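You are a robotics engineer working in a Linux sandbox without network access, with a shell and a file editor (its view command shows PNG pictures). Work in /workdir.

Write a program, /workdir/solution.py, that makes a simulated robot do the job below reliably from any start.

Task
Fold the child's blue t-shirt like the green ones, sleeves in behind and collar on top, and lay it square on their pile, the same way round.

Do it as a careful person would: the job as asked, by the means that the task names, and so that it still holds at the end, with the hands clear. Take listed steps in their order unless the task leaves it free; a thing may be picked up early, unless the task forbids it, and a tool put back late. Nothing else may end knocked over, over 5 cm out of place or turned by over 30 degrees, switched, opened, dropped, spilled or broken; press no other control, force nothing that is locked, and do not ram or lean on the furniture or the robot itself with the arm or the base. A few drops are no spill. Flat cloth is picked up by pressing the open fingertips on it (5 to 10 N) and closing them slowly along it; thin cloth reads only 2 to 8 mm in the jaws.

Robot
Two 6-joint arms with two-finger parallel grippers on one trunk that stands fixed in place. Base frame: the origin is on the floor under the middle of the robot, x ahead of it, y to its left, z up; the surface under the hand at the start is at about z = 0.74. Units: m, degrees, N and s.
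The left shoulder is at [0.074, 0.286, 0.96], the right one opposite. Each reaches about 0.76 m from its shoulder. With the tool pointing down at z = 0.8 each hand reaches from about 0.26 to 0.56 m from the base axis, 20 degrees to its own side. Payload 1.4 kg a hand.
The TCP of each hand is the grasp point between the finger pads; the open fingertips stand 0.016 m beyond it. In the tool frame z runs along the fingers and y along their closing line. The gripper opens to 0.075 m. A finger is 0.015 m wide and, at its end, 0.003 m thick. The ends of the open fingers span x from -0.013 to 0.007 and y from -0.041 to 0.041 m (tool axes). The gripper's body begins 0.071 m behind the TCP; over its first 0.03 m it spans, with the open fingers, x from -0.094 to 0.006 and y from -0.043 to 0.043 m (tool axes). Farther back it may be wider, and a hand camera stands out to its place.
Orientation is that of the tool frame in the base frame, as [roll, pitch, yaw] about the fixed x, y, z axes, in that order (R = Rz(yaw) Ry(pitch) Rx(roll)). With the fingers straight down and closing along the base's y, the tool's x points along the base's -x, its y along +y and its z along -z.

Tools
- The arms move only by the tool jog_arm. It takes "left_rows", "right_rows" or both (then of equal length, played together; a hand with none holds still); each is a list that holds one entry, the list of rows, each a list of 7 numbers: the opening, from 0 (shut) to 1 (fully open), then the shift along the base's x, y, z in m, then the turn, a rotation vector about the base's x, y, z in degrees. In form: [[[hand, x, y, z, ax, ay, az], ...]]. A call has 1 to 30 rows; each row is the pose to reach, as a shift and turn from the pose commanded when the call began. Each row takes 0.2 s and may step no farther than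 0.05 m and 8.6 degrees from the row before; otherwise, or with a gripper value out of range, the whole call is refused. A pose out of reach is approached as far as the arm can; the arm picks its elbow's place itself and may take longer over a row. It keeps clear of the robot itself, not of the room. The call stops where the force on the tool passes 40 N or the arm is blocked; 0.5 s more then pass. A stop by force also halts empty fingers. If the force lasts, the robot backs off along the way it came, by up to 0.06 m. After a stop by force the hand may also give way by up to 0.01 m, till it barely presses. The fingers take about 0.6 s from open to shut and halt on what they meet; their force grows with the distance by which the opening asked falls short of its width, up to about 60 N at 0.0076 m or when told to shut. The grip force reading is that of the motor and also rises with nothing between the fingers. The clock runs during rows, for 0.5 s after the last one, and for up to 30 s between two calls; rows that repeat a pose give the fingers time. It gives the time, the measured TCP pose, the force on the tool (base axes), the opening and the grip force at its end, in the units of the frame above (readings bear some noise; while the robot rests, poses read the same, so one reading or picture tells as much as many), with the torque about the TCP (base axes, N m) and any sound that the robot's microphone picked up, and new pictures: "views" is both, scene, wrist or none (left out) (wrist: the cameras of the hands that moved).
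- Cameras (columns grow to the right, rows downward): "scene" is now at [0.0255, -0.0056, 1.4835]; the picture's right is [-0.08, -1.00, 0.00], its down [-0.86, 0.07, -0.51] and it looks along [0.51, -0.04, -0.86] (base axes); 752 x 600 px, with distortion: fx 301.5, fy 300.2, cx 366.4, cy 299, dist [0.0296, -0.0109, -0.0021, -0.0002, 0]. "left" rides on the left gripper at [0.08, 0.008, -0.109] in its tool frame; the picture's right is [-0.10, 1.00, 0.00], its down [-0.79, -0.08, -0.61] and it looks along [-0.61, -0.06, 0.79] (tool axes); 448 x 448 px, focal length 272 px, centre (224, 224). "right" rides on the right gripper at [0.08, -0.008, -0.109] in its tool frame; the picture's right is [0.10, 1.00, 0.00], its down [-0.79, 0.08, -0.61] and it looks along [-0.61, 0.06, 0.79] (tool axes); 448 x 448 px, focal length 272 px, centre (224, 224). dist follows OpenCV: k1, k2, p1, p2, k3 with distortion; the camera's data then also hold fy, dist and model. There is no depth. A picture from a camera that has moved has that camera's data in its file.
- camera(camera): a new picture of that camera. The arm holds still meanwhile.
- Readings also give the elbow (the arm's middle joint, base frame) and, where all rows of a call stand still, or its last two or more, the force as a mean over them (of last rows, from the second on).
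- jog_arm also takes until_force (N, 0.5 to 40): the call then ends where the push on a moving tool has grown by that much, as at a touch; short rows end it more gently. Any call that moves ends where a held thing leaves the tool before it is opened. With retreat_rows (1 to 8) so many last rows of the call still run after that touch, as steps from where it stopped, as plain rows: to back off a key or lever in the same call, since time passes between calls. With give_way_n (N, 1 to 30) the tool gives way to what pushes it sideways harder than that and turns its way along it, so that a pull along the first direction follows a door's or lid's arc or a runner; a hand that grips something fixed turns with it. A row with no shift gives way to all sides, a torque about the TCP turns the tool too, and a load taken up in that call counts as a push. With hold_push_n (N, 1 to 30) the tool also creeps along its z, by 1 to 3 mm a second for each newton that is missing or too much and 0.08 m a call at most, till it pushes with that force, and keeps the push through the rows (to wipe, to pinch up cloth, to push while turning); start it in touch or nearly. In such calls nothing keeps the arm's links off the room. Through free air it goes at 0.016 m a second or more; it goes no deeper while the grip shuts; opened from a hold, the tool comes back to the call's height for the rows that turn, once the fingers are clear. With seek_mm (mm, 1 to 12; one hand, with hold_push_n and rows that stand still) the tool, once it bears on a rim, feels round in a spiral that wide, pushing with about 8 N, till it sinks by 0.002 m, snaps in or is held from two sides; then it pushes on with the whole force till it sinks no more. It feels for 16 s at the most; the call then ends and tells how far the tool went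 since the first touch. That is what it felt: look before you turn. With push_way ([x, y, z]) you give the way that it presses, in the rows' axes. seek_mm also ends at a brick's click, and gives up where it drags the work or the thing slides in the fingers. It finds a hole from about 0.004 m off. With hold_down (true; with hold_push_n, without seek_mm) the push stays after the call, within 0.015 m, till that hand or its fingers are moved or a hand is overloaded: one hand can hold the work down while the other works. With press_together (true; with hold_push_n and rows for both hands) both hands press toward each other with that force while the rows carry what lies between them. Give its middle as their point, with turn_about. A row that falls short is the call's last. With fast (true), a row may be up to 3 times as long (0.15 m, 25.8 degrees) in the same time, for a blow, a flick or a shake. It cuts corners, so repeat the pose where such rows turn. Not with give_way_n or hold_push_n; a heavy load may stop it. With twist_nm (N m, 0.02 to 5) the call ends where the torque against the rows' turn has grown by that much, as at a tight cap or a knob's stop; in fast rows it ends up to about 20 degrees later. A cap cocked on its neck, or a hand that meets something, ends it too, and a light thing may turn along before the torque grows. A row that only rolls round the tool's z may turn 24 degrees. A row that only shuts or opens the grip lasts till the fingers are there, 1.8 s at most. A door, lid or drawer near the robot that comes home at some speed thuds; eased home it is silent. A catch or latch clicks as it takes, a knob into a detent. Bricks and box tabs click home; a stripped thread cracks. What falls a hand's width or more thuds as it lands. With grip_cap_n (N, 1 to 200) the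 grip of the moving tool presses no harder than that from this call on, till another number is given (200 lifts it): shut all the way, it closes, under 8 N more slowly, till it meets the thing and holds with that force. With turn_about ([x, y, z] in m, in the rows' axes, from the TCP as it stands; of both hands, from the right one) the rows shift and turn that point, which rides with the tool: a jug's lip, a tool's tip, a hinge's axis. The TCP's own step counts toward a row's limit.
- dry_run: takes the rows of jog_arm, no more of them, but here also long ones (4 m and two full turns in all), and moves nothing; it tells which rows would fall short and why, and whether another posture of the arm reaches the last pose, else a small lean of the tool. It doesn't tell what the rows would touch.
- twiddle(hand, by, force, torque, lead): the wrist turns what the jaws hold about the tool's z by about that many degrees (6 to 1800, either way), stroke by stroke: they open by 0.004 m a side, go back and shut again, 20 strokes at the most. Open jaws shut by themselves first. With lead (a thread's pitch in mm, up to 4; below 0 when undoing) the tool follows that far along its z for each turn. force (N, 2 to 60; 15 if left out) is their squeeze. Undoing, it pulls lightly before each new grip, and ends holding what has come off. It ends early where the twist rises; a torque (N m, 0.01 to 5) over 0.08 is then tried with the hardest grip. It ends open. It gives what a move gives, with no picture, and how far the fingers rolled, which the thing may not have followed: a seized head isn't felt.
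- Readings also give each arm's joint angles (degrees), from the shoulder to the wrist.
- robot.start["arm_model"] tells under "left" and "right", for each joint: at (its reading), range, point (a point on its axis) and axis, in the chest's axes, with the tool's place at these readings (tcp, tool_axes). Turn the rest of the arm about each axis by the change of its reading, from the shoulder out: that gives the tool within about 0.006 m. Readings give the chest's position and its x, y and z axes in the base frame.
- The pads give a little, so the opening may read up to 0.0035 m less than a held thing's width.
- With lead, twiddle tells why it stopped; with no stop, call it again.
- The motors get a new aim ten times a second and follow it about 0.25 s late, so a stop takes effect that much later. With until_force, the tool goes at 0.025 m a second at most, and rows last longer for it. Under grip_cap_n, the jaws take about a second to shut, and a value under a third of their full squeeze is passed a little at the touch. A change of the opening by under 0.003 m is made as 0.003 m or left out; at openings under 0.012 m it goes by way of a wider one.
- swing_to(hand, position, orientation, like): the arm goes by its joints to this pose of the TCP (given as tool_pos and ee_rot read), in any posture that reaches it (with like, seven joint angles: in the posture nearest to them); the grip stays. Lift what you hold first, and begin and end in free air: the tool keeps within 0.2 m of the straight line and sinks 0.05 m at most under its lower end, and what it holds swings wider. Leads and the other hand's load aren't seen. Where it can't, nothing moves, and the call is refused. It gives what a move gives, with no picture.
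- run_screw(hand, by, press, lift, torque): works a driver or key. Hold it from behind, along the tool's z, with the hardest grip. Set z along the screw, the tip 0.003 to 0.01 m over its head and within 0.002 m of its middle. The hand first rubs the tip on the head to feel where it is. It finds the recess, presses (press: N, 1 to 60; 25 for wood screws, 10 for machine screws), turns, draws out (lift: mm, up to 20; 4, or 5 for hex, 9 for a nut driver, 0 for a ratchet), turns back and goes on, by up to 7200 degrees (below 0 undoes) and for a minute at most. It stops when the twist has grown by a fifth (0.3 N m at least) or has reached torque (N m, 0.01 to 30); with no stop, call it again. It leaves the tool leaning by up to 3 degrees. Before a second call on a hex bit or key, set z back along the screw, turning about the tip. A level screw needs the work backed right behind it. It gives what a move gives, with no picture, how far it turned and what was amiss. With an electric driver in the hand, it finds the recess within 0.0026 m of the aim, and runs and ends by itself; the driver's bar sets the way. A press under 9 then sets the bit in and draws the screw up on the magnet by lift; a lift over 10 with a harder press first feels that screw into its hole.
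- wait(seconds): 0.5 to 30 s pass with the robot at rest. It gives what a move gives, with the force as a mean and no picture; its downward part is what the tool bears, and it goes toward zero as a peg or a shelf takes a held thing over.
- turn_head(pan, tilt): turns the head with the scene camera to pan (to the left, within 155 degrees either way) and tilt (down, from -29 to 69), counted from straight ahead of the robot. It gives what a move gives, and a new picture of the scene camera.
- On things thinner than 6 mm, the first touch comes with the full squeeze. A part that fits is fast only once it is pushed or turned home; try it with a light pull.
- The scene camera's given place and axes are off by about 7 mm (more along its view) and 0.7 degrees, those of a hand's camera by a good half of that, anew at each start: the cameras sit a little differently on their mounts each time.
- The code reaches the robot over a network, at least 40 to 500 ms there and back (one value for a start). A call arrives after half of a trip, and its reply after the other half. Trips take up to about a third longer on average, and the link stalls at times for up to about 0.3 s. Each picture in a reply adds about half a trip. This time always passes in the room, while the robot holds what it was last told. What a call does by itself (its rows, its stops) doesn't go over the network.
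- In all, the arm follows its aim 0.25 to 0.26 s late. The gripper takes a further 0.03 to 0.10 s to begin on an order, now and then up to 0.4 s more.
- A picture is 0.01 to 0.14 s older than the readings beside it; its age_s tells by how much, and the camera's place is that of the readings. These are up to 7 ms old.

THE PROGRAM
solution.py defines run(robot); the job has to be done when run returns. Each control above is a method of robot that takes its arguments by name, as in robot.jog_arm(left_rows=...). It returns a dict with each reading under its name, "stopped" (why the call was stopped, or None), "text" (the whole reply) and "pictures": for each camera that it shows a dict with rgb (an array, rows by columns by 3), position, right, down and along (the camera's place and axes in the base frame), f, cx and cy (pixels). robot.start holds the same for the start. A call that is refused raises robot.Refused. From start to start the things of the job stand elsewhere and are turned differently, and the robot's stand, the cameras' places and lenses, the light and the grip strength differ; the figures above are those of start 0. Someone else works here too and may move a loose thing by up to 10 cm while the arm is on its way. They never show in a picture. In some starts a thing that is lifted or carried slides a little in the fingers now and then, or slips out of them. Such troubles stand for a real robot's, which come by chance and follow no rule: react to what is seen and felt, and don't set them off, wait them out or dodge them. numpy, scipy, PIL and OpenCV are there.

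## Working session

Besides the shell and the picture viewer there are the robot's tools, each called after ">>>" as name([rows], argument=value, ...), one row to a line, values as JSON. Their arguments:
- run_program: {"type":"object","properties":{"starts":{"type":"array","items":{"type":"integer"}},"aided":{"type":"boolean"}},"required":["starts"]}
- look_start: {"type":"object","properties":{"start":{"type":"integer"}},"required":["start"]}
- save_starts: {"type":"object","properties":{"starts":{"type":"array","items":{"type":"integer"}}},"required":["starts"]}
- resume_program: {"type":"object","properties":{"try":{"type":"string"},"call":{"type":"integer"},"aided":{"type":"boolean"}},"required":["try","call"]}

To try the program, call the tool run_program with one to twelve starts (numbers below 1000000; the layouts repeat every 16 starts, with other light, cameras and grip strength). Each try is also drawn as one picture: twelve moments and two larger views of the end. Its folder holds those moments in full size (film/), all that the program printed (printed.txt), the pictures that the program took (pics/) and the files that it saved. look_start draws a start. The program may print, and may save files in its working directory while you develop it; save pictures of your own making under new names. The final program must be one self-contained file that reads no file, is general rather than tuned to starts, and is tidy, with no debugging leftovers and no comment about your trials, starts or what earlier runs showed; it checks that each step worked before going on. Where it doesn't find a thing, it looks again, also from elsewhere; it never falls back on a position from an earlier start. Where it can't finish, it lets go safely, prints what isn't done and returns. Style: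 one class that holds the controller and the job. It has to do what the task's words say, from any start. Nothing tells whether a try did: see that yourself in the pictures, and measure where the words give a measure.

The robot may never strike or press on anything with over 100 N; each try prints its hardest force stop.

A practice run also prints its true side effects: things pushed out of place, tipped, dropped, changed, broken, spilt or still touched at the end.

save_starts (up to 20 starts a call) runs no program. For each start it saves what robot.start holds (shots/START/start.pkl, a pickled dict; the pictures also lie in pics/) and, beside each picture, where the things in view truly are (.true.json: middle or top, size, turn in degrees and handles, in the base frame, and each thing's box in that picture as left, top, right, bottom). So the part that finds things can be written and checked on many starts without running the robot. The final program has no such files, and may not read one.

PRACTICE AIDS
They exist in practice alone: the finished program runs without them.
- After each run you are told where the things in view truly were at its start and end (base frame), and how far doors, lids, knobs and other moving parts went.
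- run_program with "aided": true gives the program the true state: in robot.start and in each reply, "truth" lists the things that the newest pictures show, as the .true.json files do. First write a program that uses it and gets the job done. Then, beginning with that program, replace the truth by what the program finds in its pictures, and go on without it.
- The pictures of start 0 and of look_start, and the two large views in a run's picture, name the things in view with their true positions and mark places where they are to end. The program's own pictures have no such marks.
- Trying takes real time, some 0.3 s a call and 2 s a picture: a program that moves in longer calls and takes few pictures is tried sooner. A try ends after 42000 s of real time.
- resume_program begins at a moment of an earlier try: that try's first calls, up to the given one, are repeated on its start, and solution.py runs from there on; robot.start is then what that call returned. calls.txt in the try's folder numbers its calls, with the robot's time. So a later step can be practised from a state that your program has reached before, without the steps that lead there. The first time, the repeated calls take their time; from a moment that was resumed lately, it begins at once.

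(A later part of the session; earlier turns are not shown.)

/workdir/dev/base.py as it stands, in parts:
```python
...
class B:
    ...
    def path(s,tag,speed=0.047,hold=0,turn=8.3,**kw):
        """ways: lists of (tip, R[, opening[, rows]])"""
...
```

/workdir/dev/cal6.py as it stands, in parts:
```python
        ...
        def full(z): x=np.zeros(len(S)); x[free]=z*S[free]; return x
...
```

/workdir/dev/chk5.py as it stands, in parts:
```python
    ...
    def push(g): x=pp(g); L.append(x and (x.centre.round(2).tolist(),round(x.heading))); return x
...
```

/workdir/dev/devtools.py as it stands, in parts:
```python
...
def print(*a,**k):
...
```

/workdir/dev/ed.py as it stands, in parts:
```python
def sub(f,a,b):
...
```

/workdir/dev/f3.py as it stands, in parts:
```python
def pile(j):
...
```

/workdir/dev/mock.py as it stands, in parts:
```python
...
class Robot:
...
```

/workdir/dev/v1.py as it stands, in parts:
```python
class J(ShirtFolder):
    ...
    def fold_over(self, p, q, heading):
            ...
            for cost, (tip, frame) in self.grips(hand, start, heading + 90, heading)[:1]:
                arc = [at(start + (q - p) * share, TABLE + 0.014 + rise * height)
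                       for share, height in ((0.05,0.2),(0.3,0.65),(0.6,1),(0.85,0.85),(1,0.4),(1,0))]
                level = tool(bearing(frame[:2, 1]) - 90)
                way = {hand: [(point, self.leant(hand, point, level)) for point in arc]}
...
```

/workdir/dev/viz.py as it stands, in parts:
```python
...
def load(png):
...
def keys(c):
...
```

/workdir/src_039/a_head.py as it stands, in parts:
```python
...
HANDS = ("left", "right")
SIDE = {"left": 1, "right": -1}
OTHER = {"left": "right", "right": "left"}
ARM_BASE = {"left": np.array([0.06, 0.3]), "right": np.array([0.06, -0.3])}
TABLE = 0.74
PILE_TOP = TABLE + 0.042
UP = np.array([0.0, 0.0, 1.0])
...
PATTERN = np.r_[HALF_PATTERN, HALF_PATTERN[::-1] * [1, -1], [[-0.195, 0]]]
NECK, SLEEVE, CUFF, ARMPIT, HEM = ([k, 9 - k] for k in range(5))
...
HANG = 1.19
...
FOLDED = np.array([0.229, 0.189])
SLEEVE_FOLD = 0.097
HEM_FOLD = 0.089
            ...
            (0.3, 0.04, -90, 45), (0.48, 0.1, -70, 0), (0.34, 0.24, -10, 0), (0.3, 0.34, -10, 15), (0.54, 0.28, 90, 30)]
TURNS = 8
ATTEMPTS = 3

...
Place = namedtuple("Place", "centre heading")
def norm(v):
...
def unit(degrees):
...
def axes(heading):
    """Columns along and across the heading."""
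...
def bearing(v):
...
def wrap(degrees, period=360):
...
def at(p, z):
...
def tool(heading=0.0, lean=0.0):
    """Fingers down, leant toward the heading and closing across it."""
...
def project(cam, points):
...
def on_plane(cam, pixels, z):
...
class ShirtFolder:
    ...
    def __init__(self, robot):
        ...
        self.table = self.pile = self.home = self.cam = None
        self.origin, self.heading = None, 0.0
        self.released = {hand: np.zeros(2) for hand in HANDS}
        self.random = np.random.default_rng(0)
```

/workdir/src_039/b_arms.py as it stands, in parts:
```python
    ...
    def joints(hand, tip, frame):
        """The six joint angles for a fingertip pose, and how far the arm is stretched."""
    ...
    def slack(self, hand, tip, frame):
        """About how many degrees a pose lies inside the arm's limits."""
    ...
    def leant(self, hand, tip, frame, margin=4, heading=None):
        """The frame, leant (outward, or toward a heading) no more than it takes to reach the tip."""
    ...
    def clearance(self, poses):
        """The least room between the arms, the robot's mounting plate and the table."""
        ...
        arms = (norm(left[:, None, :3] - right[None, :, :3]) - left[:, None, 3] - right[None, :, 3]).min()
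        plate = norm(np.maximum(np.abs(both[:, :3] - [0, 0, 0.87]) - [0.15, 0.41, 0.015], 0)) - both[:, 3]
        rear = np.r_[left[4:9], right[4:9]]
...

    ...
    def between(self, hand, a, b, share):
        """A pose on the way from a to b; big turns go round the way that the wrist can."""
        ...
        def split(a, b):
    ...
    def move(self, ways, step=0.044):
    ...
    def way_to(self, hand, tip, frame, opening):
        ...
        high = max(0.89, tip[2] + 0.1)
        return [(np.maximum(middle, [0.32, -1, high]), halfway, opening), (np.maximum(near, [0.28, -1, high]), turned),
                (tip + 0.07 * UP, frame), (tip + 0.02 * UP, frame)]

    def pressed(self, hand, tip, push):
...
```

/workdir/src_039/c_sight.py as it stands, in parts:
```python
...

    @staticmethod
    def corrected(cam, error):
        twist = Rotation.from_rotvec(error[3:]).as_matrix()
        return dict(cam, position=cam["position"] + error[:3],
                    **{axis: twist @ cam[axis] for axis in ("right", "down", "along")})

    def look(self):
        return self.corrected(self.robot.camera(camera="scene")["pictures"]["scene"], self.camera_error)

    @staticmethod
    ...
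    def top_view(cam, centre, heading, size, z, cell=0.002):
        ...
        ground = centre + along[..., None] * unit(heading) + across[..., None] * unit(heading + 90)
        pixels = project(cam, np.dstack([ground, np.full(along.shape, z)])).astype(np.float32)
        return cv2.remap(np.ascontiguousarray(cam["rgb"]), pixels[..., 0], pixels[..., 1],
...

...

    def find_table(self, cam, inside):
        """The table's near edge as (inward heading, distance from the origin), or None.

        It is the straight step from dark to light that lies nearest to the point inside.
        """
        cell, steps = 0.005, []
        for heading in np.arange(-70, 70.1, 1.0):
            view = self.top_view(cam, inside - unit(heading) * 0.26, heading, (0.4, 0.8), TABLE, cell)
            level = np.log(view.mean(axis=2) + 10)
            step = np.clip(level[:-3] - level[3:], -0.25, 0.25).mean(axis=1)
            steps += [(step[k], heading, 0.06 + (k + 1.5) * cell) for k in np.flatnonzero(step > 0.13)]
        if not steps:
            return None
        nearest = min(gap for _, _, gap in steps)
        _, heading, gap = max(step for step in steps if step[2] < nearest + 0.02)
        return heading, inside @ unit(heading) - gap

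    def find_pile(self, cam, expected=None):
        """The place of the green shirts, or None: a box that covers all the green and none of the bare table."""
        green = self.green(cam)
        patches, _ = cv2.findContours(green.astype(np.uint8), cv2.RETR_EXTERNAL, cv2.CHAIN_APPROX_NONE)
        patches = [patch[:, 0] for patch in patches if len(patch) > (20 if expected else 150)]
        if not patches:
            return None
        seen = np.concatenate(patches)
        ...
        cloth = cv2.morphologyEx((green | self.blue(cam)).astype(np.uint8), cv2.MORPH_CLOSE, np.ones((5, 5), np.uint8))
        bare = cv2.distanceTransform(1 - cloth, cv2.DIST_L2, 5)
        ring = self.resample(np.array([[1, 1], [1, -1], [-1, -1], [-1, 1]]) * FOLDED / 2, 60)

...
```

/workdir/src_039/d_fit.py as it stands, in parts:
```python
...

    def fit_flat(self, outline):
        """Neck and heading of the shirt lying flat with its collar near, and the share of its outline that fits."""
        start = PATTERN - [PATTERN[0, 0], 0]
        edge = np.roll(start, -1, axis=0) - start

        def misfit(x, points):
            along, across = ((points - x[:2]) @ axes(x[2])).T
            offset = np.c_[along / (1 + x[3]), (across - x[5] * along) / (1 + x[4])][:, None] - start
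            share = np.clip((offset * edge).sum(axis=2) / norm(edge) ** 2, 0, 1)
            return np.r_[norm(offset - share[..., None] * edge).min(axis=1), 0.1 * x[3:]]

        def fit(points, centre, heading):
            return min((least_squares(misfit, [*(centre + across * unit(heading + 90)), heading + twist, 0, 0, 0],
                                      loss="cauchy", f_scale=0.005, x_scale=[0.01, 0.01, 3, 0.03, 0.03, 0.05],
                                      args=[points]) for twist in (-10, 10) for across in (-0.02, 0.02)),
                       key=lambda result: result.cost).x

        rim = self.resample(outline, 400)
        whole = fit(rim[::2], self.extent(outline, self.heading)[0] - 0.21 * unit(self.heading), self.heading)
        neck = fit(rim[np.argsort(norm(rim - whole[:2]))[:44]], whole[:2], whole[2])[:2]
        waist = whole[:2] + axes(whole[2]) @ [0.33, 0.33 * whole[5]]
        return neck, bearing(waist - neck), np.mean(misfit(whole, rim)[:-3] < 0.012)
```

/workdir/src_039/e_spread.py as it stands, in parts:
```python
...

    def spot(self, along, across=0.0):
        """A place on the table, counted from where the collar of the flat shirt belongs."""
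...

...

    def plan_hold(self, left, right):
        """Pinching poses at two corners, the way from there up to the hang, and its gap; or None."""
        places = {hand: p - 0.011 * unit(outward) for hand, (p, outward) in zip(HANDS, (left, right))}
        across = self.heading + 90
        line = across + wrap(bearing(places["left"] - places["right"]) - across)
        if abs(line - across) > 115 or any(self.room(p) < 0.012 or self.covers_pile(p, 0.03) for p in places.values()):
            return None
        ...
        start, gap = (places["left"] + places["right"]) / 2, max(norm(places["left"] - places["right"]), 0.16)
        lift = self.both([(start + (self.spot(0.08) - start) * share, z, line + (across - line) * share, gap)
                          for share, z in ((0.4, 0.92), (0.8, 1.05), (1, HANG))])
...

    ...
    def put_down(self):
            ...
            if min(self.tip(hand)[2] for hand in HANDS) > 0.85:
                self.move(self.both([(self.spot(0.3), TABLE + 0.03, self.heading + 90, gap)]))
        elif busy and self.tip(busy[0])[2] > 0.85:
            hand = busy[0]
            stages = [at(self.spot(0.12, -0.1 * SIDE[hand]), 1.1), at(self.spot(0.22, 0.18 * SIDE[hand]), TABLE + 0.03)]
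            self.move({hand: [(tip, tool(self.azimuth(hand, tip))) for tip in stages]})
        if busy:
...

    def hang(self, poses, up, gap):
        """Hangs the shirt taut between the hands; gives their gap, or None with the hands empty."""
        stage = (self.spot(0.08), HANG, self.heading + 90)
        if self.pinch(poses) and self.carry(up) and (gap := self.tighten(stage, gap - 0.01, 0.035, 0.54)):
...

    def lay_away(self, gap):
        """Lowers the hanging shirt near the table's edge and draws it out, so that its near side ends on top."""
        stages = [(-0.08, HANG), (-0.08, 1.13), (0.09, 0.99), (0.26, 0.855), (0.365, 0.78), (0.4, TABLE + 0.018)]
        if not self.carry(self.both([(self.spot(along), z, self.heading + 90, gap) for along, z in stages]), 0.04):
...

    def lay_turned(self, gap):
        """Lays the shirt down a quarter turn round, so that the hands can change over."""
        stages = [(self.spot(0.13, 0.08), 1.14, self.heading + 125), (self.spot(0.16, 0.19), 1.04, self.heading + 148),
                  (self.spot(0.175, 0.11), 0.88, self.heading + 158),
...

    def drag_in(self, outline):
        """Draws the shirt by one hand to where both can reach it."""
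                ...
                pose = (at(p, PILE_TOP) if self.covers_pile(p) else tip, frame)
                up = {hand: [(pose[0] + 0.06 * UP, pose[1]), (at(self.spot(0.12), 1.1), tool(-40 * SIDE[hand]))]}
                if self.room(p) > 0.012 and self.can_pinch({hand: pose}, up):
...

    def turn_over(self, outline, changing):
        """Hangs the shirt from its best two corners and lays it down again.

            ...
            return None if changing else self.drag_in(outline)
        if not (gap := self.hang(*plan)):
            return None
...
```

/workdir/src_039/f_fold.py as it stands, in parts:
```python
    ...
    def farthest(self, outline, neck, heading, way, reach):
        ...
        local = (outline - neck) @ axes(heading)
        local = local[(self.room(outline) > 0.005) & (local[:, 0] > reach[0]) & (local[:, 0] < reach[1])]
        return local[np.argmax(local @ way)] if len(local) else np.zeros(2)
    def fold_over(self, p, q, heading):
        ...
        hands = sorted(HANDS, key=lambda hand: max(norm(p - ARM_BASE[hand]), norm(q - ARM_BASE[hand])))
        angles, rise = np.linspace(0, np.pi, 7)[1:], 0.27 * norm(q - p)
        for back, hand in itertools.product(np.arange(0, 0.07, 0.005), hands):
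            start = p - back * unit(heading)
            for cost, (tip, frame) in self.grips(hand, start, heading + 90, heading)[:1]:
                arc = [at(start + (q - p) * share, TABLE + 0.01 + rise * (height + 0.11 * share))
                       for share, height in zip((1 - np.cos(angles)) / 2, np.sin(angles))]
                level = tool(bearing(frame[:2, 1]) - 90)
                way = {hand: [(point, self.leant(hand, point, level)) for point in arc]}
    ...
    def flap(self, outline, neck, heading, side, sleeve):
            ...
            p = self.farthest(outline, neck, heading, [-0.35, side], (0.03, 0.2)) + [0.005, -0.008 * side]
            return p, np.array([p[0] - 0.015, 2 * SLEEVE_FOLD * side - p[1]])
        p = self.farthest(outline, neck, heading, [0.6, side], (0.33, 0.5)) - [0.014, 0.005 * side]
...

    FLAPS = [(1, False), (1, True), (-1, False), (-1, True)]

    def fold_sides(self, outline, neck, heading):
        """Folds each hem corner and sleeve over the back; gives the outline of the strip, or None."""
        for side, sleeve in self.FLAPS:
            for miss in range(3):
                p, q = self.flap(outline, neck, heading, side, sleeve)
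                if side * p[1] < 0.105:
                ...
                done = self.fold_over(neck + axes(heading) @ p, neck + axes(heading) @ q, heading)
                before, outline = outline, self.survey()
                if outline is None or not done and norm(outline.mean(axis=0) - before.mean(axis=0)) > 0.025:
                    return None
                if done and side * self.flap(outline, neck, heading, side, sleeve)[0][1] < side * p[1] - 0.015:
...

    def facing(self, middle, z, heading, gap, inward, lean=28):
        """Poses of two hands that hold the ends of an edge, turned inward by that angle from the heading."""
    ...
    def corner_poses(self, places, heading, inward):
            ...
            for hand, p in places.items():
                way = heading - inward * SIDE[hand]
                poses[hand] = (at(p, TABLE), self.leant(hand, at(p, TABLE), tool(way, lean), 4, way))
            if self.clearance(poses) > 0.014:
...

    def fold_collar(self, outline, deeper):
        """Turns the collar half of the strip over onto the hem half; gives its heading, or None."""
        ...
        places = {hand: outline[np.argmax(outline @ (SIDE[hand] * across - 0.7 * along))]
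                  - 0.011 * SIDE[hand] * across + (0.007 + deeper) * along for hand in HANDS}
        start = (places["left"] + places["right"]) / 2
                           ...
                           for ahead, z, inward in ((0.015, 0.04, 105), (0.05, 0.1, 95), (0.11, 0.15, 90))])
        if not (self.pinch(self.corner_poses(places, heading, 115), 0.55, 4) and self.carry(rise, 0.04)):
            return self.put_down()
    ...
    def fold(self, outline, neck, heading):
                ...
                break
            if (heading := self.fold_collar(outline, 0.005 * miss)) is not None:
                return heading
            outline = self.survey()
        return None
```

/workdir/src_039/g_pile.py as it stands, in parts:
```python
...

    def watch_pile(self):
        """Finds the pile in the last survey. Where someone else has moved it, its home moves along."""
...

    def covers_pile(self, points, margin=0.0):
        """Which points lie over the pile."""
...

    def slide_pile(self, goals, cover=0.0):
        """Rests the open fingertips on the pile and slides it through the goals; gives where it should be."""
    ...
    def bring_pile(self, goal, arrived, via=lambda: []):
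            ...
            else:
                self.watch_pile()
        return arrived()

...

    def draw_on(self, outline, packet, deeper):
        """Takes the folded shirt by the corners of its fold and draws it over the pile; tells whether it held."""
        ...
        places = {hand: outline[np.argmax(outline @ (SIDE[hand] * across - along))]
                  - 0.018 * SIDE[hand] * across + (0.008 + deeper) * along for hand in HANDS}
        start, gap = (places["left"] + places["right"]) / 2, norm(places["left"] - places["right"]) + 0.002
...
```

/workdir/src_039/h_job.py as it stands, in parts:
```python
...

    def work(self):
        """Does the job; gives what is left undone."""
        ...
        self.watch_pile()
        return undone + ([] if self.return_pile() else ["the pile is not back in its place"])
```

```bash
cd /workdir && cat > /tmp/e.py <<'E'
exec(open('/workdir/dev/ed.py').read())
# ---- head
sub('a_head.py','''TABLE = 0.74
''','''PLATE = np.array([0.15, 0.41, 0.885])
TABLE = 0.74
''')
sub('a_head.py','SLEEVE_FOLD = 0.097','SLEEVE_FOLD = 0.093')
sub('a_head.py','TURNS = 8\nATTEMPTS = 3','TURNS = 10\nATTEMPTS = 5')
sub('a_head.py','''        self.origin, self.heading = None, 0.0
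''','''        self.origin = self.front = None
        self.heading = 0.0
''')
sub('b_arms.py','''plate = norm(np.maximum(np.abs(both[:, :3] - [0, 0, 0.87]) - [0.15, 0.41, 0.015], 0)) - both[:, 3]''',
 '''plate = norm(np.maximum(np.abs(both[:, :3] - (PLATE[2] - 0.015) * UP) - at(PLATE, 0.015), 0)) - both[:, 3]''')
sub('b_arms.py','''        return [(np.maximum(middle, [0.32, -1, high]), halfway, opening), (np.maximum(near, [0.28, -1, high]), turned),
''','''        return [(np.maximum(middle, [0.32, -1, high]), halfway, opening),
                (np.maximum(near, [min(0.28, tip[0]), -1, high]), turned),
''')
# ---- sight
sub('c_sight.py','''    @staticmethod
    def contour(mask):''','''    @staticmethod
    def behind_plate(cam, points):
        """Which places on the table the robot's mounting plate hides."""
        eye = np.asarray(cam["position"])
        crossing = eye[:2] + (points - eye[:2]) * (eye[2] - PLATE[2]) / (eye[2] - TABLE)
        return (np.abs(crossing) < PLATE[:2] + 0.015).all(axis=-1)

    @staticmethod
    def contour(mask):''')
between('c_sight.py','''    @staticmethod
    def top_view(''','''        pixels = project(cam, np.dstack''','''    @staticmethod
    def grid(centre, heading, size, cell):
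        along, across = np.meshgrid(*(np.arange(s / 2, -s / 2, -cell) for s in size), indexing="ij")
        return centre + along[..., None] * unit(heading) + across[..., None] * unit(heading + 90)

    def top_view(self, cam, centre, heading, size, z, cell=0.002):
        """The picture as seen from above, with the heading up; size is (length, width)."""
        ground = self.grid(centre, heading, size, cell)
''')
sub('c_sight.py','np.full(along.shape, z)','np.full(ground.shape[:2], z)')
between('c_sight.py','    def find_table(','    def find_pile(','''    def find_table(self, cam, inside):
        """The table's near edge as (inward heading, distance from the origin).

        It is the straight step from dark to light that lies nearest to the point inside. Where none shows, the
        table runs on behind the mounting plate.
        """
        cell, steps = 0.005, []
        for heading in np.arange(-70, 70.1, 1.0):
            window = inside - unit(heading) * 0.26, heading, (0.4, 0.8)
            level = np.log(self.top_view(cam, *window, TABLE, cell).mean(axis=2) + 10)
            seen = ~self.behind_plate(cam, self.grid(*window, cell))[3:]
            step = (np.clip(level[:-3] - level[3:], -0.25, 0.25) * seen).sum(axis=1) / np.maximum(seen.sum(axis=1), 110)
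            steps += [(step[k], heading, 0.06 + (k + 1.5) * cell) for k in np.flatnonzero(step > 0.12)]
        if not steps:
            return 0.0, PLATE[0] + 0.05
        nearest = min(gap for _, _, gap in steps)
        _, heading, gap = max(step for step in steps if step[2] < nearest + 0.02)
        return heading, inside @ unit(heading) - gap

''')
sub('c_sight.py','''        patches = [patch[:, 0] for patch in patches if len(patch) > (20 if expected else 150)]
''','''        patches = [patch[:, 0] for patch in patches
                   if len(patch) > (20 if expected else 100) and norm(on_plane(cam, patch, TABLE)).max() < 1.1]
''')
sub('c_sight.py','''        bare = cv2.distanceTransform(1 - cloth''','''        plate = project(cam, PLATE * [[1, 1, 1], [1, -1, 1], [0, -1, 1], [0, 1, 1]])
        cv2.fillPoly(cloth, [plate.astype(np.int32)], 1)
        bare = cv2.distanceTransform(1 - cloth''')
# ---- fit
between('d_fit.py','''

    def fit_flat(''',None,'''
    def fit_flat(self, outline):
        """Neck and heading of the shirt lying flat with its collar near, and its flaw: under 1 if smooth and whole."""
        start = PATTERN - [PATTERN[0, 0], 0]
        edge = np.roll(start, -1, axis=0) - start

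        def misfit(x, points):
            along, across = ((points - x[:2]) @ axes(x[2])).T
            offset = np.c_[along / (1 + x[3]), (across - x[5] * along) / (1 + x[4])][:, None] - start
            share = np.clip((offset * edge).sum(axis=2) / norm(edge) ** 2, 0, 1)
            return np.r_[norm(offset - share[..., None] * edge).min(axis=1), 0.1 * x[3:]]

        def fit(points, centre, heading):
            return least_squares(misfit, [*centre, heading, 0, 0, 0], loss="cauchy", f_scale=0.005,
                                 x_scale=[0.01, 0.01, 3, 0.03, 0.03, 0.05], args=[points])

        rim, middle = self.resample(outline, 400), self.extent(outline, self.heading)[0]
        whole = min((fit(rim[::2], middle + axes(self.heading) @ [-0.21, across], self.heading + twist)
                     for twist in (-10, 10) for across in (-0.02, 0.02)), key=lambda result: result.cost).x
        neck = fit(rim[np.argsort(norm(rim - whole[:2]))[:44]], whole[:2], whole[2]).x[:2]
        heading = bearing(whole[:2] + axes(whole[2]) @ [0.33, 0.33 * whole[5]] - neck)
        body = np.log(self.top_view(self.cam, whole[:2] + 0.21 * unit(heading), heading, (0.3, 0.2), TABLE).sum(axis=2) + 1)
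        wrinkles = np.abs(cv2.GaussianBlur(body, (0, 0), 1.5) - cv2.GaussianBlur(body, (0, 0), 6)).mean()
        stray = np.mean(misfit(whole, rim)[:-3] > 0.012)
        return neck, heading, max(wrinkles / 0.022, stray / 0.14, -whole[3] / 0.055, -whole[4] / 0.045,
                                  norm(neck - whole[:2]) / 0.025, norm(neck - self.origin) / 0.07)

''')
# ---- spread
sub('e_spread.py','''    def spot(self, along''','''    def choose_workplace(self):
        """Where the flat shirt's collar belongs: as near the middle as the table allows, its hem toward both hands."""
        for aside in np.copysign(np.arange(0, 0.37, 0.01), self.table[0]):
            self.origin, self.heading = np.array([0.29 + 0.05 * abs(aside), aside]), -78 * aside
            self.origin[0] += max(0.02 - self.room(self.origin), 0)
            if all(self.room(self.spot(*p)) > -0.012 for p in PATTERN - [PATTERN[0, 0], 0]):
                break
        self.front = np.clip(self.origin, [0, -0.15], [1, 0.15])

    def spot(self, along''')
between('e_spread.py','''        places = {hand: p - 0.011 * unit(outward)''','''        if abs(line - across)''','''        places = {hand: self.in_reach(hand, p - 0.011 * unit(outward)) for hand, (p, outward) in zip(HANDS, (left, right))}
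        line = 90 + wrap(bearing(places["left"] - places["right"]) - 90)
''')
sub('e_spread.py','if abs(line - across) > 115','if abs(line - 90) > 115')
sub('e_spread.py','''(start + (self.spot(0.08) - start) * share, z, line + (across - line) * share, gap)''','''(start + (self.front + [0.08, 0] - start) * share, z, line + (90 - line) * share, gap)''')
sub('e_spread.py','''    def plan_hold(''','''    def in_reach(self, hand, p):
        """The place, drawn in a little if it is too far for the hand."""
        return p - np.clip(norm(p - ARM_BASE[hand]) - 0.668, 0, 0.03) * unit(self.heading)

    def plan_hold(''')
sub('e_spread.py','''self.move(self.both([(self.spot(0.3), TABLE + 0.03, self.heading + 90, gap)]))''','''self.move(self.both([(self.front + [0.3, 0], TABLE + 0.03, 90, gap)]))''')
sub('e_spread.py','''            stages = [at(self.spot(0.12, -0.1 * SIDE[hand]), 1.1), at(self.spot(0.22, 0.18 * SIDE[hand]), TABLE + 0.03)]
''','''            stages = [at(self.front + [0.12, -0.1 * SIDE[hand]], 1.1),
                      at(self.front + [0.22, 0.18 * SIDE[hand]], TABLE + 0.03)]
''')
sub('e_spread.py','stage = (self.spot(0.08), HANG, self.heading + 90)','stage = (self.front + [0.08, 0], HANG, 90)')
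sub('e_spread.py','''        stages = [(-0.08, HANG), (-0.08, 1.13), (0.09, 0.99),''','''        near = max(-0.08, 0.19 - min(self.spot(0, side * gap / 2)[0] for side in (1, -1)))
        stages = [(near, HANG), (near, 1.13), (0.12 + 0.4 * near, 0.99),''')
between('e_spread.py','''        stages = [(self.spot(0.13, 0.08), 1.14''','''    def drag_in''','''        side = -1 if self.front[1] < -0.05 else 1
        (near, far), base = HANDS[::side], self.front * [1, 0.7]
        stages = [(0.13, 0.08, 1.14, 35), (0.16, 0.19, 1.04, 58), (0.175, 0.11, 0.88, 68), (0.18, 0.02, TABLE + 0.022, 75)]
        if not self.carry(self.both([(base + [x - 0.2 * abs(base[1]), side * y], z, 90 + side * twist, gap)
                                     for x, y, z, twist in stages], 70), 0.04):
            return self.put_down()
        self.let_go({far: 0.025 * unit(-45 * side)})
        tip, frame = self.aim[near]
        end = tip[:2] + 0.12 * unit(-87 * side)
        self.move({near: [(at(end + [1.4 * max(0.04 - self.room(end), 0), 0], tip[2]), frame)]}, 0.04)
        self.let_go({near: 0.025 * unit(-115 * side)})
        return True

''')
sub('e_spread.py','(at(self.spot(0.12), 1.1), tool(-40 * SIDE[hand]))]}','(at(self.front + [0.12, 0], 1.1), tool(-40 * SIDE[hand]))]}')
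between('e_spread.py','''    def turn_over(''','''        if not (gap := self.hang''','''    def turn_over(self, outline, state):
        """Hangs the shirt from its best two corners and lays it down again; gives the new state.

        That is "laid" when it was laid from its hem with the back up, "turned" when the hands have to change over.
        """
        if self.covers_pile(outline, -0.02).any():
            return self.drag_in(outline)

        def holds():
            if state and (corners := self.corners(outline)):
                places = [self.released[OTHER[hand] if state == "turned" else hand] for hand in HANDS]
                pair = [min(corners, key=lambda corner: norm(corner[0] - p)) for p in places]
                if all(norm(corner[0] - p) < 0.07 for corner, p in zip(pair, places)):
                    yield 1.0, pair
            for (hem, pair), way in itertools.product(self.holds_to_try(outline)[:8], (1, -1)):
                yield hem, sorted(pair, key=lambda corner: -way * corner[0][1])

        for hem, pair in holds():
            if plan := self.plan_hold(*pair):
                break
        else:
            return self.drag_in(outline)
''')
# ---- fold
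sub('f_fold.py','(self.room(outline) > 0.005)','(self.room(outline) > 0.015)')
sub('f_fold.py','''        angles, rise = np.linspace(0, np.pi, 7)[1:], 0.27 * norm(q - p)
''','''        rise = 0.065 + 0.15 * norm(q - p)
''')
between('f_fold.py','''                arc = [at(start''','''                level = tool''','''                arc = [at(start + (q - p) * share, TABLE + 0.014 + rise * height)
                       for share, height in ((0.05, 0.2), (0.3, 0.65), (0.6, 1), (0.85, 0.85), (1, 0.4), (1, 0))]
''')
sub('f_fold.py','p[0] - 0.015, 2 * SLEEVE','p[0] - 0.025, 2 * SLEEVE')
sub('f_fold.py','''    FLAPS = [(1, False), (1, True), (-1, False), (-1, True)]

''','')
sub('f_fold.py','for side, sleeve in self.FLAPS:','for side, sleeve in itertools.product((1, -1), (False, True)):')
between('f_fold.py','''    def facing(''','''    @staticmethod
    def chain''','''    def turned_in(self, hand, heading, inward, lean):
        """Heading and lean of a hand turned inward by that angle; it goes back first where its wrist can't turn so far."""
        way = heading - inward * SIDE[hand]
        return (way + 180, -lean / 2) if SIDE[hand] * self.heading < -10 else (way, lean)

    def facing(self, middle, z, heading, gap, inward, lean=28):
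        """Poses of two hands that hold the ends of an edge."""
        poses = {}
        for hand in HANDS:
            tip = at(middle + SIDE[hand] * gap / 2 * unit(heading + 90), z)
            poses[hand] = (tip, self.leant(hand, tip, tool(*self.turned_in(hand, heading, inward, lean))))
        return poses

''')
sub('f_fold.py','''                way = heading - inward * SIDE[hand]
                poses[hand] = (at(p, TABLE), self.leant(hand, at(p, TABLE), tool(way, lean), 4, way))''','''                way, tilt = self.turned_in(hand, heading, inward, lean)
                poses[hand] = (at(p, TABLE), self.leant(hand, at(p, TABLE), tool(way, tilt), 4, way))''')
sub('f_fold.py','def fold_collar(self, outline, deeper):','def fold_collar(self, outline, miss):')
sub('f_fold.py','- 0.011 * SIDE[hand] * across + (0.007 + deeper) * along for','- (0.011 + 0.003 * miss) * SIDE[hand] * across + (0.007 + 0.005 * miss) * along for')
sub('f_fold.py','''        if not (self.pinch(self.corner_poses(places, heading, 115), 0.55, 4) and self.carry(rise, 0.04)):''','''        poses = self.corner_poses(places, heading, 115)
        if not (self.pinch(poses, 0.55 + 0.08 * miss, 4 + miss) and self.carry(rise, 0.04)):''')
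sub('f_fold.py','''        for miss in range(3):
            if outline is None or self.rect''','''        for miss in range(4):
            if outline is None or self.rect''')
sub('f_fold.py','self.fold_collar(outline, 0.005 * miss)','self.fold_collar(outline, miss)')
# ---- pile
between('g_pile.py','''    def watch_pile(''','''    def covers_pile''','''    def sight_pile(self, expected):
        """Looks for the pile, stretching an arm out ahead if it stands in the way."""
        self.survey()
        place = expected or self.find_pile(self.cam)
        for hand in HANDS:
            if place and place.centre[0] < 0.29 and SIDE[hand] * place.centre[1] > 0.42:
                self.move({hand: [(at(ARM_BASE[hand] + [0.42, 0], 1.0), tool(0, 30))]})
                self.cam = self.look()
        return self.find_pile(self.cam, expected) or expected

    def watch_pile(self):
        """Finds the pile. Where someone else has moved it, its home moves along."""
        found = self.sight_pile(self.pile)
        shift, twist = found.centre - self.pile.centre, wrap(found.heading - self.pile.heading)
        if norm(shift) > 0.03:
            self.home = Place(self.home.centre + shift, self.home.heading + twist)
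        self.pile = found

''')
between('g_pile.py','''    def slide_pile(''','''    def draw_on(''','''    def route(self, goal, outline):
        """Places, a short step apart, that take the pile to the goal: on the table, in reach and clear of the outline."""
        start = np.r_[self.pile.centre, self.pile.heading]
        end = np.r_[goal.centre, start[2] + wrap(goal.heading - start[2])]
        span = norm((end - start) * [1, 1, 0.002])
        bends = (start + end) / 2 + self.random.uniform(-1, 1, (1500, 1, 3)) * [0.5, 0.5, 80] * span
        bends[0] = (start + end) / 2
        share = np.linspace(0, 1, math.ceil(span / 0.08) + 1)[1:, None]
        paths = np.concatenate([start + (bends - start) * share, bends + (end - bends) * share], axis=1)
        centres = paths[..., :2]
        reach = np.minimum(*(norm(centres - ARM_BASE[hand]) for hand in HANDS))
        trouble = np.maximum.reduce([min(0.1, self.room(goal.centre)) - self.room(centres), reach - 0.665, 0.24 - reach])
        if outline is not None:
            local = (self.resample(outline, 60) - centres[:, :, None]) @ [1, 1j] * np.exp(-1j * np.radians(paths[..., 2:]))
            gaps = np.maximum(np.abs(local.real) - FOLDED[0] / 2, np.abs(local.imag) - FOLDED[1] / 2)
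            trouble = np.maximum(trouble, 0.3 * (0.04 - gaps.min(axis=2)))
        length = sum(norm((bends[:, 0] - p) * [1, 1, 0.002]) for p in (start, end))
        return [Place(p[:2], p[2]) for p in paths[np.argmin(length + 30 * np.maximum(trouble, 0).sum(axis=1))]]

    def slide_pile(self, goal, cover=0.0):
        """Rests the open fingertips on the pile and slides it as far as one hand can; gives where it should be."""
        stages, options = [self.pile] + self.route(goal, None if cover else self.outline(self.cam)), []
        last = stages[-1].centre - stages[-2].centre
        beyond = Place(goal.centre + 0.01 * last / max(norm(last), 0.01), stages[-1].heading)
        for hand, offset in itertools.product(HANDS, range(-180, 180, 15)):
            way = []
            for centre, heading in stages + [beyond]:
                tip = at(centre, PILE_TOP - 0.012 + cover / 4)
                pose = tip, self.leant(hand, tip, tool(heading + offset), 4, heading + offset)
                if self.slack(hand, *pose) < 1 or self.clearance({hand: pose}) < 0:
                    break
                way.append(pose)
            if len(way) > 1:
                options.append((-len(way), max(abs(self.joints(hand, *pose)[0][5]) for pose in way), hand, way))
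        if not options:
            return None
        hand, way = min(options, key=lambda option: option[:2])[2:]
        top, frame = at(self.pile.centre, PILE_TOP + cover), way[0][1]
        if not self.move({hand: self.way_to(hand, top, frame, 1.0)}) or self.has_moved(self.blue if cover else self.green):
            return None
        self.move({hand: [(top + 0.003 * UP, frame), (*way[0], None, 2)] + way[1:]}, 0.022)
        return stages[:len(way)][-1]

    @staticmethod
    def plan_push(start, goal):
        """The arc of places along which one push takes the pile toward the goal, the edge to push and where along it."""
        shift, wanted = goal.centre - start.centre, wrap(goal.heading - start.heading)
        face = round(wrap(bearing(shift) - start.heading - wanted / 2) / 90)
        slant, length = wrap(bearing(shift) - start.heading - 90 * face), max(norm(shift), 0.001)
        twist = np.clip(np.clip(0.8 * wanted, 2 * (slant - 27), 2 * (slant + 27)), wanted - 14, wanted + 14)
        twist = np.clip(twist, -230 * length, 230 * length)
        depth, span, lever = FOLDED[face % 2] / 2, FOLDED[1 - face % 2] / 2 - 0.05, 0.012 * math.radians(twist) / length
        aside = np.clip(-depth * math.tan(math.radians(np.clip(slant - twist / 2, -27, 27))) - lever, -span, span)
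        way = start.heading + 90 * face - math.degrees(math.atan((aside + lever) / depth))
        arc = shift @ unit(way + twist / 2) / np.sinc(twist / 360)
        return [Place(start.centre + arc * share * np.sinc(twist * share / 360) * unit(way + twist * share / 2),
                      start.heading + twist * share) for share in np.linspace(0, 1, 7)], face, aside

    def pushing_way(self, places, face, aside):
        """A hand and its poses for the push, with the open fingertips at the lowest shirt's edge; or None."""
        for (facing, lean, edge), hand in itertools.product(((180, -10, 0.006), (0, 42, 0.004)), HANDS):
            poses = []
            for (centre, heading), back in zip(places[:1] + places + places[-1:], [0.035] + [0] * len(places) + [0.03]):
                inward = heading + 90 * face
                tip = at(centre + axes(inward) @ [-FOLDED[face % 2] / 2 - edge - back, aside], TABLE + 0.012)
                poses.append((tip, self.leant(hand, tip, tool(inward + facing, lean), 2, inward + facing)))
            if self.is_free({hand: self.way_to(hand, poses[0][0] + 0.05 * UP, poses[0][1], 1.0) + poses}):
                return hand, poses
        return None

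    def push_pile(self, goal):
        """Makes the first of one or two pushes that take the pile to the goal; gives where it should be."""
        def cost(*pushes):
            end = pushes[-1][0][-1]
            rooms = [self.room(place.centre) for push in pushes for place in push[0]]
            return (max(norm(end.centre - goal.centre) / 0.015, abs(wrap(end.heading - goal.heading)) / 15, 1)
                    + 50 * max(min(rooms[0], 0.09) - min(rooms), 0)
                    + sum(0.3 + 2 * norm(push[0][-1].centre - push[0][0].centre) for push in pushes))

        plans = [[self.plan_push(self.pile, goal)]]
        for x, y, twist in self.random.uniform(-1, 1, (1500, 3)) * [0.25, 0.25, 70]:
            first = self.plan_push(self.pile, Place((self.pile.centre + goal.centre) / 2 + [x, y], self.pile.heading + twist))
            if norm(first[0][-1].centre - self.pile.centre) > 0.025:
                plans.append([first, self.plan_push(first[0][-1], goal)])
        for pushes in sorted(plans, key=lambda pushes: cost(*pushes))[:30]:
            if all(self.pushing_way(*push) for push in pushes):
                hand, poses = self.pushing_way(*pushes[0])
                if (not self.move({hand: self.way_to(hand, poses[0][0] + 0.05 * UP, poses[0][1], 1.0)})
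                        or self.has_moved(self.blue)):
                    return None
                self.move({hand: poses + [(poses[-1][0] + 0.09 * UP, poses[-1][1])]}, 0.022)
                return pushes[0][0][-1]
        return self.slide_pile(goal, 0.025)

    def bring_pile(self, goal, arrived):
        """Moves the pile toward goal() till it has arrived, looking after each move; tells whether it has."""
        self.watch_pile()
        for _ in range(8):
            if arrived():
                break
            top = self.top_view(self.cam, *self.pile, FOLDED - 0.06, PILE_TOP)
            expected = self.push_pile(goal()) if self.blue({"rgb": top}).mean() > 0.2 else self.slide_pile(goal())
            if expected:
                self.pile = self.sight_pile(expected)
            else:
                self.watch_pile()
        return arrived()

    def park_pile(self):
        """Takes the pile out of the room that the shirt needs."""
        side = np.sign(self.origin[1] if abs(self.origin[1]) > 0.05 else self.pile.centre[1])

        def is_clear():
            along, across = (self.pile.centre - self.origin) @ axes(self.heading)
            half = np.abs(axes(self.pile.heading - self.heading)) @ FOLDED / 2
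            return side * across - half[1] > 0.26 or along + half[0] < -0.11

        def goal():
            centre = self.spot((self.pile.centre - self.origin) @ unit(self.heading), 0.39 * side)
            room = self.room(centre)
            return Place(centre + unit(self.heading) * np.clip(2 * (np.clip(room, 0.13, 0.55) - room), -0.4, 0.15),
                         self.heading)

        return self.bring_pile(goal, is_clear)

    def fetch_pile(self, packet, length):
        """Slides the pile to just in front of the folded shirt, the same way round."""
        goal = Place(packet.centre - unit(packet.heading) * (length / 2 + FOLDED[0] / 2 + 0.04), packet.heading)

        def arrived():
            ahead, aside = (self.pile.centre - goal.centre) @ axes(goal.heading)
            return -0.025 < ahead < 0.01 and abs(aside) < 0.03 and abs(wrap(self.pile.heading - goal.heading)) < 10

        return self.room(goal.centre) > 0.03 and self.bring_pile(lambda: goal, arrived)

    def return_pile(self):
        return self.bring_pile(lambda: self.home, lambda: norm(self.pile.centre - self.home.centre) < 0.028
                               and abs(wrap(self.pile.heading - self.home.heading)) < 22)

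''')
sub('g_pile.py','def draw_on(self, outline, packet, deeper):','def draw_on(self, outline, packet, miss):')
sub('g_pile.py','(0.008 + deeper)','(0.008 + 0.005 * miss)')
between('g_pile.py','''            self.watch_pile()
            if (outline := self.outline(self.cam, TABLE + 0.012)) is None or''','''            self.survey()
            if drawn:''','''            if (outline := self.survey(TABLE + 0.012)) is None or self.covers_pile(outline, -0.02).any():
                return False
            packet, size, _ = self.measure(outline, heading)
            if size.max() > 0.28 or abs(packet.heading - self.heading) > 22 or not self.fetch_pile(packet, size[0]):
                return False
            if (outline := self.survey(TABLE + 0.012)) is None:
                return False
            seen = self.measure(outline, heading)[0]
            drawn = norm(seen.centre - packet.centre) < 0.015 and self.draw_on(outline, seen, miss)
''')
# ---- job
between('h_job.py','''            outline = self.survey()
            if outline is not None and self.find_pile''','''    def work(''','''            if self.survey() is not None and self.find_pile(self.cam):
                break
        else:
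            return False
        self.calibrate()
        self.home = self.pile = self.sight_pile(None)
        if (outline := self.survey()) is None or not self.pile:
            return False
        self.table = self.find_table(self.cam, outline.mean(axis=0))
        self.choose_workplace()
        return True

    def spread(self):
        """Hangs and lays the shirt till it lies flat, back up and collar near; gives outline, neck and heading."""
        state, allowed = None, 1.0
        for _ in range(TURNS):
            self.park_pile()
            if (outline := self.survey()) is None:
                continue
            if state == "laid" and not self.shows_print(self.cam):
                neck, heading, flaw = self.fit_flat(outline)
                if flaw < allowed:
                    return outline, neck, heading
                state, allowed = state if flaw < 3 else None, allowed + 0.15
            state = self.turn_over(outline, state)
        return None

''')
sub('h_job.py','''        self.survey()
        self.watch_pile()
        return undone +''','''        return undone +''')
E
python /tmp/e.py && cat > dev/tab.py <<'E'
import sys; sys.path.insert(0,'/workdir/dev'); from lib import *
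for f in sorted(glob.glob('/workdir/runs/03[3459]_*/p001*')):
    c=load(f); O=j.outline(c); j.table=j.find_table(c,O.mean(axis=0)); j.choose_workplace(); s=int(f.split('start')[1][:2]); print(s%16,s,np.array(j.table),j.origin,j.heading)
E
python dev/tab.py | sort -n
```

```text
0 16 [0.  0.2] [0.29 0.  ] -0.0
0 32 [0.  0.2] [0.29 0.  ] -0.0
0 48 [0.  0.2] [0.29 0.  ] -0.0
0 48 [0.  0.2] [0.29 0.  ] -0.0
1 49 [-45.      0.291] [ 0.308 -0.36 ] 28.08
2 18 [-1.     0.303] [ 0.323 -0.   ] 0.0
2 34 [-1.     0.289] [ 0.309 -0.   ] 0.0
2 50 [0.    0.294] [0.314 0.   ] -0.0
2 50 [0.    0.294] [0.314 0.   ] -0.0
3 19 [0.    0.287] [0.307 0.   ] -0.0
3 35 [1.    0.292] [0.312 0.   ] -0.0
3 51 [1.    0.296] [0.316 0.   ] -0.0
3 51 [1.    0.296] [0.316 0.   ] -0.0
4 20 [-1.     0.289] [ 0.309 -0.   ] 0.0
4 52 [-1.     0.305] [ 0.325 -0.   ] 0.0
4 52 [0.    0.307] [0.327 0.   ] -0.0
5 53 [45.     0.254] [0.305 0.31 ] -24.18
6 22 [-1.     0.284] [ 0.304 -0.   ] 0.0
6 38 [-1.     0.294] [ 0.314 -0.   ] 0.0
6 54 [1.    0.293] [0.313 0.   ] -0.0
6 54 [1.    0.293] [0.313 0.   ] -0.0
7 23 [0.  0.2] [0.29 0.  ] -0.0
7 39 [0.  0.2] [0.29 0.  ] -0.0
7 55 [0.  0.2] [0.29 0.  ] -0.0
7 55 [0.  0.2] [0.29 0.  ] -0.0
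8 24 [0.    0.245] [0.29 0.  ] -0.0
8 40 [0.    0.232] [0.29 0.  ] -0.0
8 56 [0.    0.238] [0.29 0.  ] -0.0
9 25 [0.  0.2] [0.29 0.  ] -0.0
9 41 [0.    0.206] [0.29 0.  ] -0.0
9 57 [0.    0.209] [0.29 0.  ] -0.0
9 57 [0.    0.209] [0.29 0.  ] -0.0
10 26 [0.    0.206] [0.29 0.  ] -0.0
10 58 [0.  0.2] [0.29 0.  ] -0.0
10 58 [0.  0.2] [0.29 0.  ] -0.0
11 27 [-1.    0.25] [ 0.29 -0.  ] 0.0
11 43 [1.    0.235] [0.29 0.  ] -0.0
11 59 [-1.     0.236] [ 0.29 -0.  ] 0.0
11 59 [-1.     0.236] [ 0.29 -0.  ] 0.0
12 28 [0.    0.243] [0.29 0.  ] -0.0
12 44 [0.    0.254] [0.29 0.  ] -0.0
12 60 [0.    0.241] [0.29 0.  ] -0.0
12 60 [0.    0.246] [0.29 0.  ] -0.0
13 29 [1.    0.245] [0.29 0.  ] -0.0
13 45 [1.    0.253] [0.29 0.  ] -0.0
13 61 [1.    0.245] [0.29 0.  ] -0.0
14 46 [0.  0.2] [0.29 0.  ] -0.0
15 47 [0.  0.2] [0.29 0.  ] -0.0
```

```bash
cd /workdir && cat > dev/chk6.py <<'E'
"""kinematic check of every motion with made-up outlines"""
import sys,time; sys.path.insert(0,'/workdir/dev'); from lib import *; import mock
PILES=[(0.497,-0.509),(0.137,-0.625),(0.497,-0.482),(0.537,-0.32),(0.49,-0.297),(0.67,-0.06),(0.505,-0.413),(0.48,-0.357),(0.503,-0.494),(0.462,-0.37),(0.451,-0.463),(0.421,-0.469),(0.536,-0.441),(0.538,-0.224),(0.424,-0.464),(0.498,-0.471)]
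H=[-76,-134,-81,-96,-93,-16,-108,-86,-92,-86,-85,-88,-117,-66,-77,-72]
class S(ShirtFolder):
    O=None; top=False
    def has_moved(s,c): return False
    def find_pile(s,c,e=None): return e
    def outline(s,c,z=0): return s.O
    def blue(s,c): return np.ones(3)*s.top
    def move(s,ways,step=0.044):
        rows=s.rows(ways,step); c=min(s.clearance(r) for r in rows); sl=min(s.slack(h,*r[h][:2]) for r in rows for h in r)
        if c<0 or sl<-1: print('   BAD',[sys._getframe(k).f_code.co_name for k in(1,2,3)],round(c,3),round(sl),[(h,v[0].round(2)) for h,v in min(rows,key=s.clearance if c<0 else lambda r:min(s.slack(h,*r[h][:2]) for h in r)).items()])
        return super().move(ways,step)
    def slide_pile(s,*a): r=super().slide_pile(*a); print('   slide',a[1:],r and (r.centre,round(r.heading))); return r
    def push_pile(s,*a): t=time.time(); r=super().push_pile(*a); print('   push',r and (r.centre,round(r.heading)),round(time.time()-t,1)); return r
mock.base.slack=lambda *a:0
for lay in map(int,sys.argv[1:]):
    pic=load([f for f in sorted(glob.glob('/workdir/runs/03[3459]_*/p001*')) if int(f.split('start')[1][:2])%16==lay][-1])
    r=mock.Robot(0,lambda s,c:pic); s=S(r); s.O=j.outline(pic); s.survey(); s.table=j.find_table(pic,s.O.mean(axis=0)); s.choose_workplace()
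    s.home=s.pile=Place(np.array(PILES[lay]),H[lay]+90.); print('LAYOUT',lay,s.origin,s.heading); print(' park',s.park_pile()); s.survey()
    K=viz.keys(pic)
    if lay in(1,5):
      for (hem, pair), way in itertools.product(s.holds_to_try(s.O)[:3], (1, -1)):
        pair=sorted(pair, key=lambda corner: -way * corner[0][1]); print('   hold',round(hem,2),pair[0][0],pair[1][0],bool(s.plan_hold(*pair)))
      print('   hem',K[:2])
    def hang(gap):
        s.move({h:[(*w[0],0.0)] for h,w in s.both([(s.front+[0.08,0],HANG,90,gap)]).items()})
    for gap in(0.45,0.28): hang(gap); print(' lay',gap); s.lay_away(gap); print('   rehold',bool(s.plan_hold(*[(s.released[h]+0.02*unit(s.heading+45*SIDE[h]),s.heading+45*SIDE[h]) for h in HANDS])))
    hang(0.28); print(' turned'); s.lay_turned(0.28); R=s.released; sd=-1 if lay==1 else 1
    print('   swap',R,bool(s.plan_hold(*[(R[OTHER[h]]+0.012*unit(o),o) for h in HANDS for o in[-45*sd if R[OTHER[h]][0]>0.5 else -135*sd]])))
    s.O=s.resample(np.array([s.spot(*p) for p in (PATTERN-[PATTERN[0,0],0])*[0.985,1.02]]),400)
    for side,sl in itertools.product((1,-1),(False,True)):
        p,q=s.flap(s.O,s.origin,s.heading,side,sl); print(' flap',p,q,s.fold_over(s.spot(*p),s.spot(*q),s.heading),[(h,(v-s.origin)@axes(s.heading)) for h,v in s.released.items() if norm(v-s.spot(*q))<0.07][-1:]); s.survey()
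    s.O=s.resample(np.array([s.spot(*p) for p in ((0,0.05),(0.022,0.094),(0.42,0.094),(0.42,-0.094),(0.022,-0.094),(0,-0.05))]),400); print(' collar',s.fold_collar(s.O,0)); s.survey()
    s.O=s.resample(np.array([s.spot(*p) for p in ((0.19,0.094),(0.41,0.094),(0.41,-0.094),(0.19,-0.094))]),400); print(' stack',s.stack(s.heading))
    s.top=True; print(' return',s.return_pile(),s.home,round(r.st['t']))
E
python dev/chk6.py 0 1 5 4 13
```

```text
LAYOUT 0 [0.29 0.  ] -0.0
 park True
 lay 0.45
   rehold True
 lay 0.28
   rehold True
 turned
   swap {'left': array([ 0.341, -0.064]), 'right': array([ 0.605, -0.016])} True
 flap [0.403 0.148] [0.403 0.035] True [('left', array([0.403, 0.035]))]
 flap [0.093 0.232] [ 0.068 -0.046] True [('left', array([ 0.068, -0.046]))]
 flap [ 0.402 -0.148] [ 0.402 -0.035] True [('right', array([ 0.402, -0.035]))]
 flap [ 0.092 -0.233] [0.067 0.047] True [('right', array([0.067, 0.047]))]
 collar 0.00037923575041531876
   slide () (array([0.324, 0.   ]), 0)
 stack True
   push (array([ 0.497, -0.509]), 11) 1.2
 return True Place(centre=array([ 0.497, -0.509]), heading=14.0) 190
LAYOUT 1 [ 0.308 -0.36 ] 28.08
 park True
   hold 0.0 [ 0.477 -0.158] [ 0.417 -0.417] True
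   hold 0.0 [ 0.417 -0.417] [ 0.477 -0.158] False
   hold 0.0 [ 0.506 -0.205] [ 0.417 -0.417] False
   hold 0.0 [ 0.417 -0.417] [ 0.506 -0.205] False
   hold 0.0 [ 0.477 -0.158] [ 0.359 -0.375] True
   hold 0.0 [ 0.359 -0.375] [ 0.477 -0.158] False
   hem [[ 0.421 -0.296  0.741]
 [ 0.435 -0.23   0.741]]
 lay 0.45
   rehold False
 lay 0.28
   rehold False
 turned
   swap {'left': array([ 0.602, -0.089]), 'right': array([ 0.426, -0.041])} True
 flap [0.403 0.148] [0.403 0.035] True [('right', array([0.403, 0.035]))]
 flap [0.069 0.182] [0.044 0.004] True [('right', array([0.044, 0.004]))]
   BAD ['pinch', 'fold_over', '<module>'] -0.007 8 [('right', array([ 0.7 , -0.31,  0.72]))]
 flap [ 0.402 -0.148] [ 0.402 -0.035] True [('right', array([ 0.387, -0.035]))]
 flap [ 0.092 -0.233] [0.067 0.047] True [('right', array([0.067, 0.047]))]
 collar 28.080379236336796
   slide () (array([ 0.338, -0.344]), 28)
   BAD ['carry', 'draw_on', 'stack'] -0.015 5 [('left', array([ 0.22, -0.32,  0.82])), ('right', array([ 0.3 , -0.45,  0.82]))]
   BAD ['let_go', 'draw_on', 'stack'] -0.022 6 [('left', array([ 0.21, -0.3 ,  0.83])), ('right', array([ 0.3 , -0.47,  0.83]))]
 stack True
   push (array([ 0.27, -0.41]), 6) 1.3
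   push (array([ 0.137, -0.625]), -34) 1.0
 return True Place(centre=array([ 0.137, -0.625]), heading=-44.0) 201
LAYOUT 5 [0.305 0.31 ] -24.18
   slide () (array([0.696, 0.268]), 45)
   slide () (array([0.571, 0.618]), -24)
 park True
   hold 0.0 [0.337 0.3  ] [0.561 0.203] False
   hold 0.0 [0.561 0.203] [0.337 0.3  ] False
   hold 0.0 [0.337 0.3  ] [0.585 0.245] False
   hold 0.0 [0.585 0.245] [0.337 0.3  ] False
   hold 0.0 [0.337 0.3  ] [0.601 0.276] False
   hold 0.0 [0.601 0.276] [0.337 0.3  ] False
   hem [[0.477 0.247 0.741]
 [0.411 0.257 0.741]]
 lay 0.45
   rehold False
 lay 0.28
   rehold False
 turned
   swap {'left': array([0.373, 0.041]), 'right': array([0.6  , 0.089])} True
   BAD ['pinch', 'fold_over', '<module>'] -0.007 8 [('left', array([0.7 , 0.29, 0.72]))]
 flap [0.403 0.148] [0.403 0.035] True [('left', array([0.388, 0.035]))]
 flap [0.093 0.232] [ 0.068 -0.046] True [('left', array([ 0.068, -0.046]))]
 flap [ 0.402 -0.148] [ 0.402 -0.035] True [('right', array([ 0.359, -0.081]))]
 flap [ 0.128 -0.215] [0.103 0.029] True [('left', array([0.103, 0.029]))]
 collar -24.17962076406325
   slide () (array([0.336, 0.296]), -24)
   BAD ['carry', 'draw_on', 'stack'] -0.006 5 [('left', array([0.29, 0.4 , 0.79])), ('right', array([0.22, 0.26, 0.79]))]
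   BAD ['let_go', 'draw_on', 'stack'] -0.019 11 [('left', array([0.29, 0.42, 0.8 ])), ('right', array([0.21, 0.25, 0.8 ]))]
 stack True
   slide (0.025,) (array([ 0.67, -0.06]), 74)
   push (array([ 0.67, -0.06]), 74) 9.4
 return True Place(centre=array([ 0.67, -0.06]), heading=74.0) 211
LAYOUT 4 [0.327 0.   ] -0.0
   slide () (array([ 0.49, -0.39]), 0)
 park True
 lay 0.45
   rehold False
 lay 0.28
   rehold False
 turned
   swap {'left': array([ 0.378, -0.064]), 'right': array([ 0.642, -0.016])} False
   BAD ['pinch', 'fold_over', '<module>'] -0.008 7 [('left', array([0.69, 0.15, 0.72]))]
   BAD ['carry', 'fold_over', '<module>'] -0.0 5 [('left', array([0.71, 0.04, 0.75]))]
   BAD ['let_go', 'fold_over', '<module>'] -0.003 4 [('left', array([0.71, 0.  , 0.76]))]
 flap [0.403 0.148] [0.403 0.035] True [('left', array([0.383, 0.035]))]
 flap [0.093 0.232] [ 0.068 -0.046] True [('left', array([ 0.068, -0.046]))]
   BAD ['pinch', 'fold_over', '<module>'] -0.008 8 [('right', array([ 0.69, -0.15,  0.72]))]
   BAD ['let_go', 'fold_over', '<module>'] -0.003 4 [('right', array([ 0.71, -0.  ,  0.76]))]
 flap [ 0.402 -0.148] [ 0.402 -0.035] True [('right', array([ 0.382, -0.035]))]
 flap [ 0.092 -0.233] [0.067 0.047] True [('right', array([0.067, 0.047]))]
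 collar 0.00037923585199450827
   slide () (array([0.361, 0.   ]), 0)
 stack True
   push (array([ 0.49 , -0.297]), -2) 1.1
 return True Place(centre=array([ 0.49 , -0.297]), heading=-3.0) 194
LAYOUT 13 [0.29 0.  ] -0.0
   slide () (array([ 0.538, -0.39 ]), 0)
 park True
 lay 0.45
   rehold True
 lay 0.28
   rehold True
 turned
   swap {'left': array([ 0.341, -0.064]), 'right': array([ 0.605, -0.016])} True
 flap [0.403 0.148] [0.403 0.035] True [('left', array([0.403, 0.035]))]
 flap [0.093 0.232] [ 0.068 -0.046] True [('left', array([ 0.068, -0.046]))]
 flap [ 0.402 -0.148] [ 0.402 -0.035] True [('right', array([ 0.402, -0.035]))]
 flap [ 0.092 -0.233] [0.067 0.047] True [('right', array([0.067, 0.047]))]
 collar 0.00037923575041531876
   slide () (array([0.324, 0.   ]), 0)
 stack True
   push (array([ 0.525, -0.235]), 34) 1.2
 return True Place(centre=array([ 0.538, -0.224]), heading=24.0) 198
```

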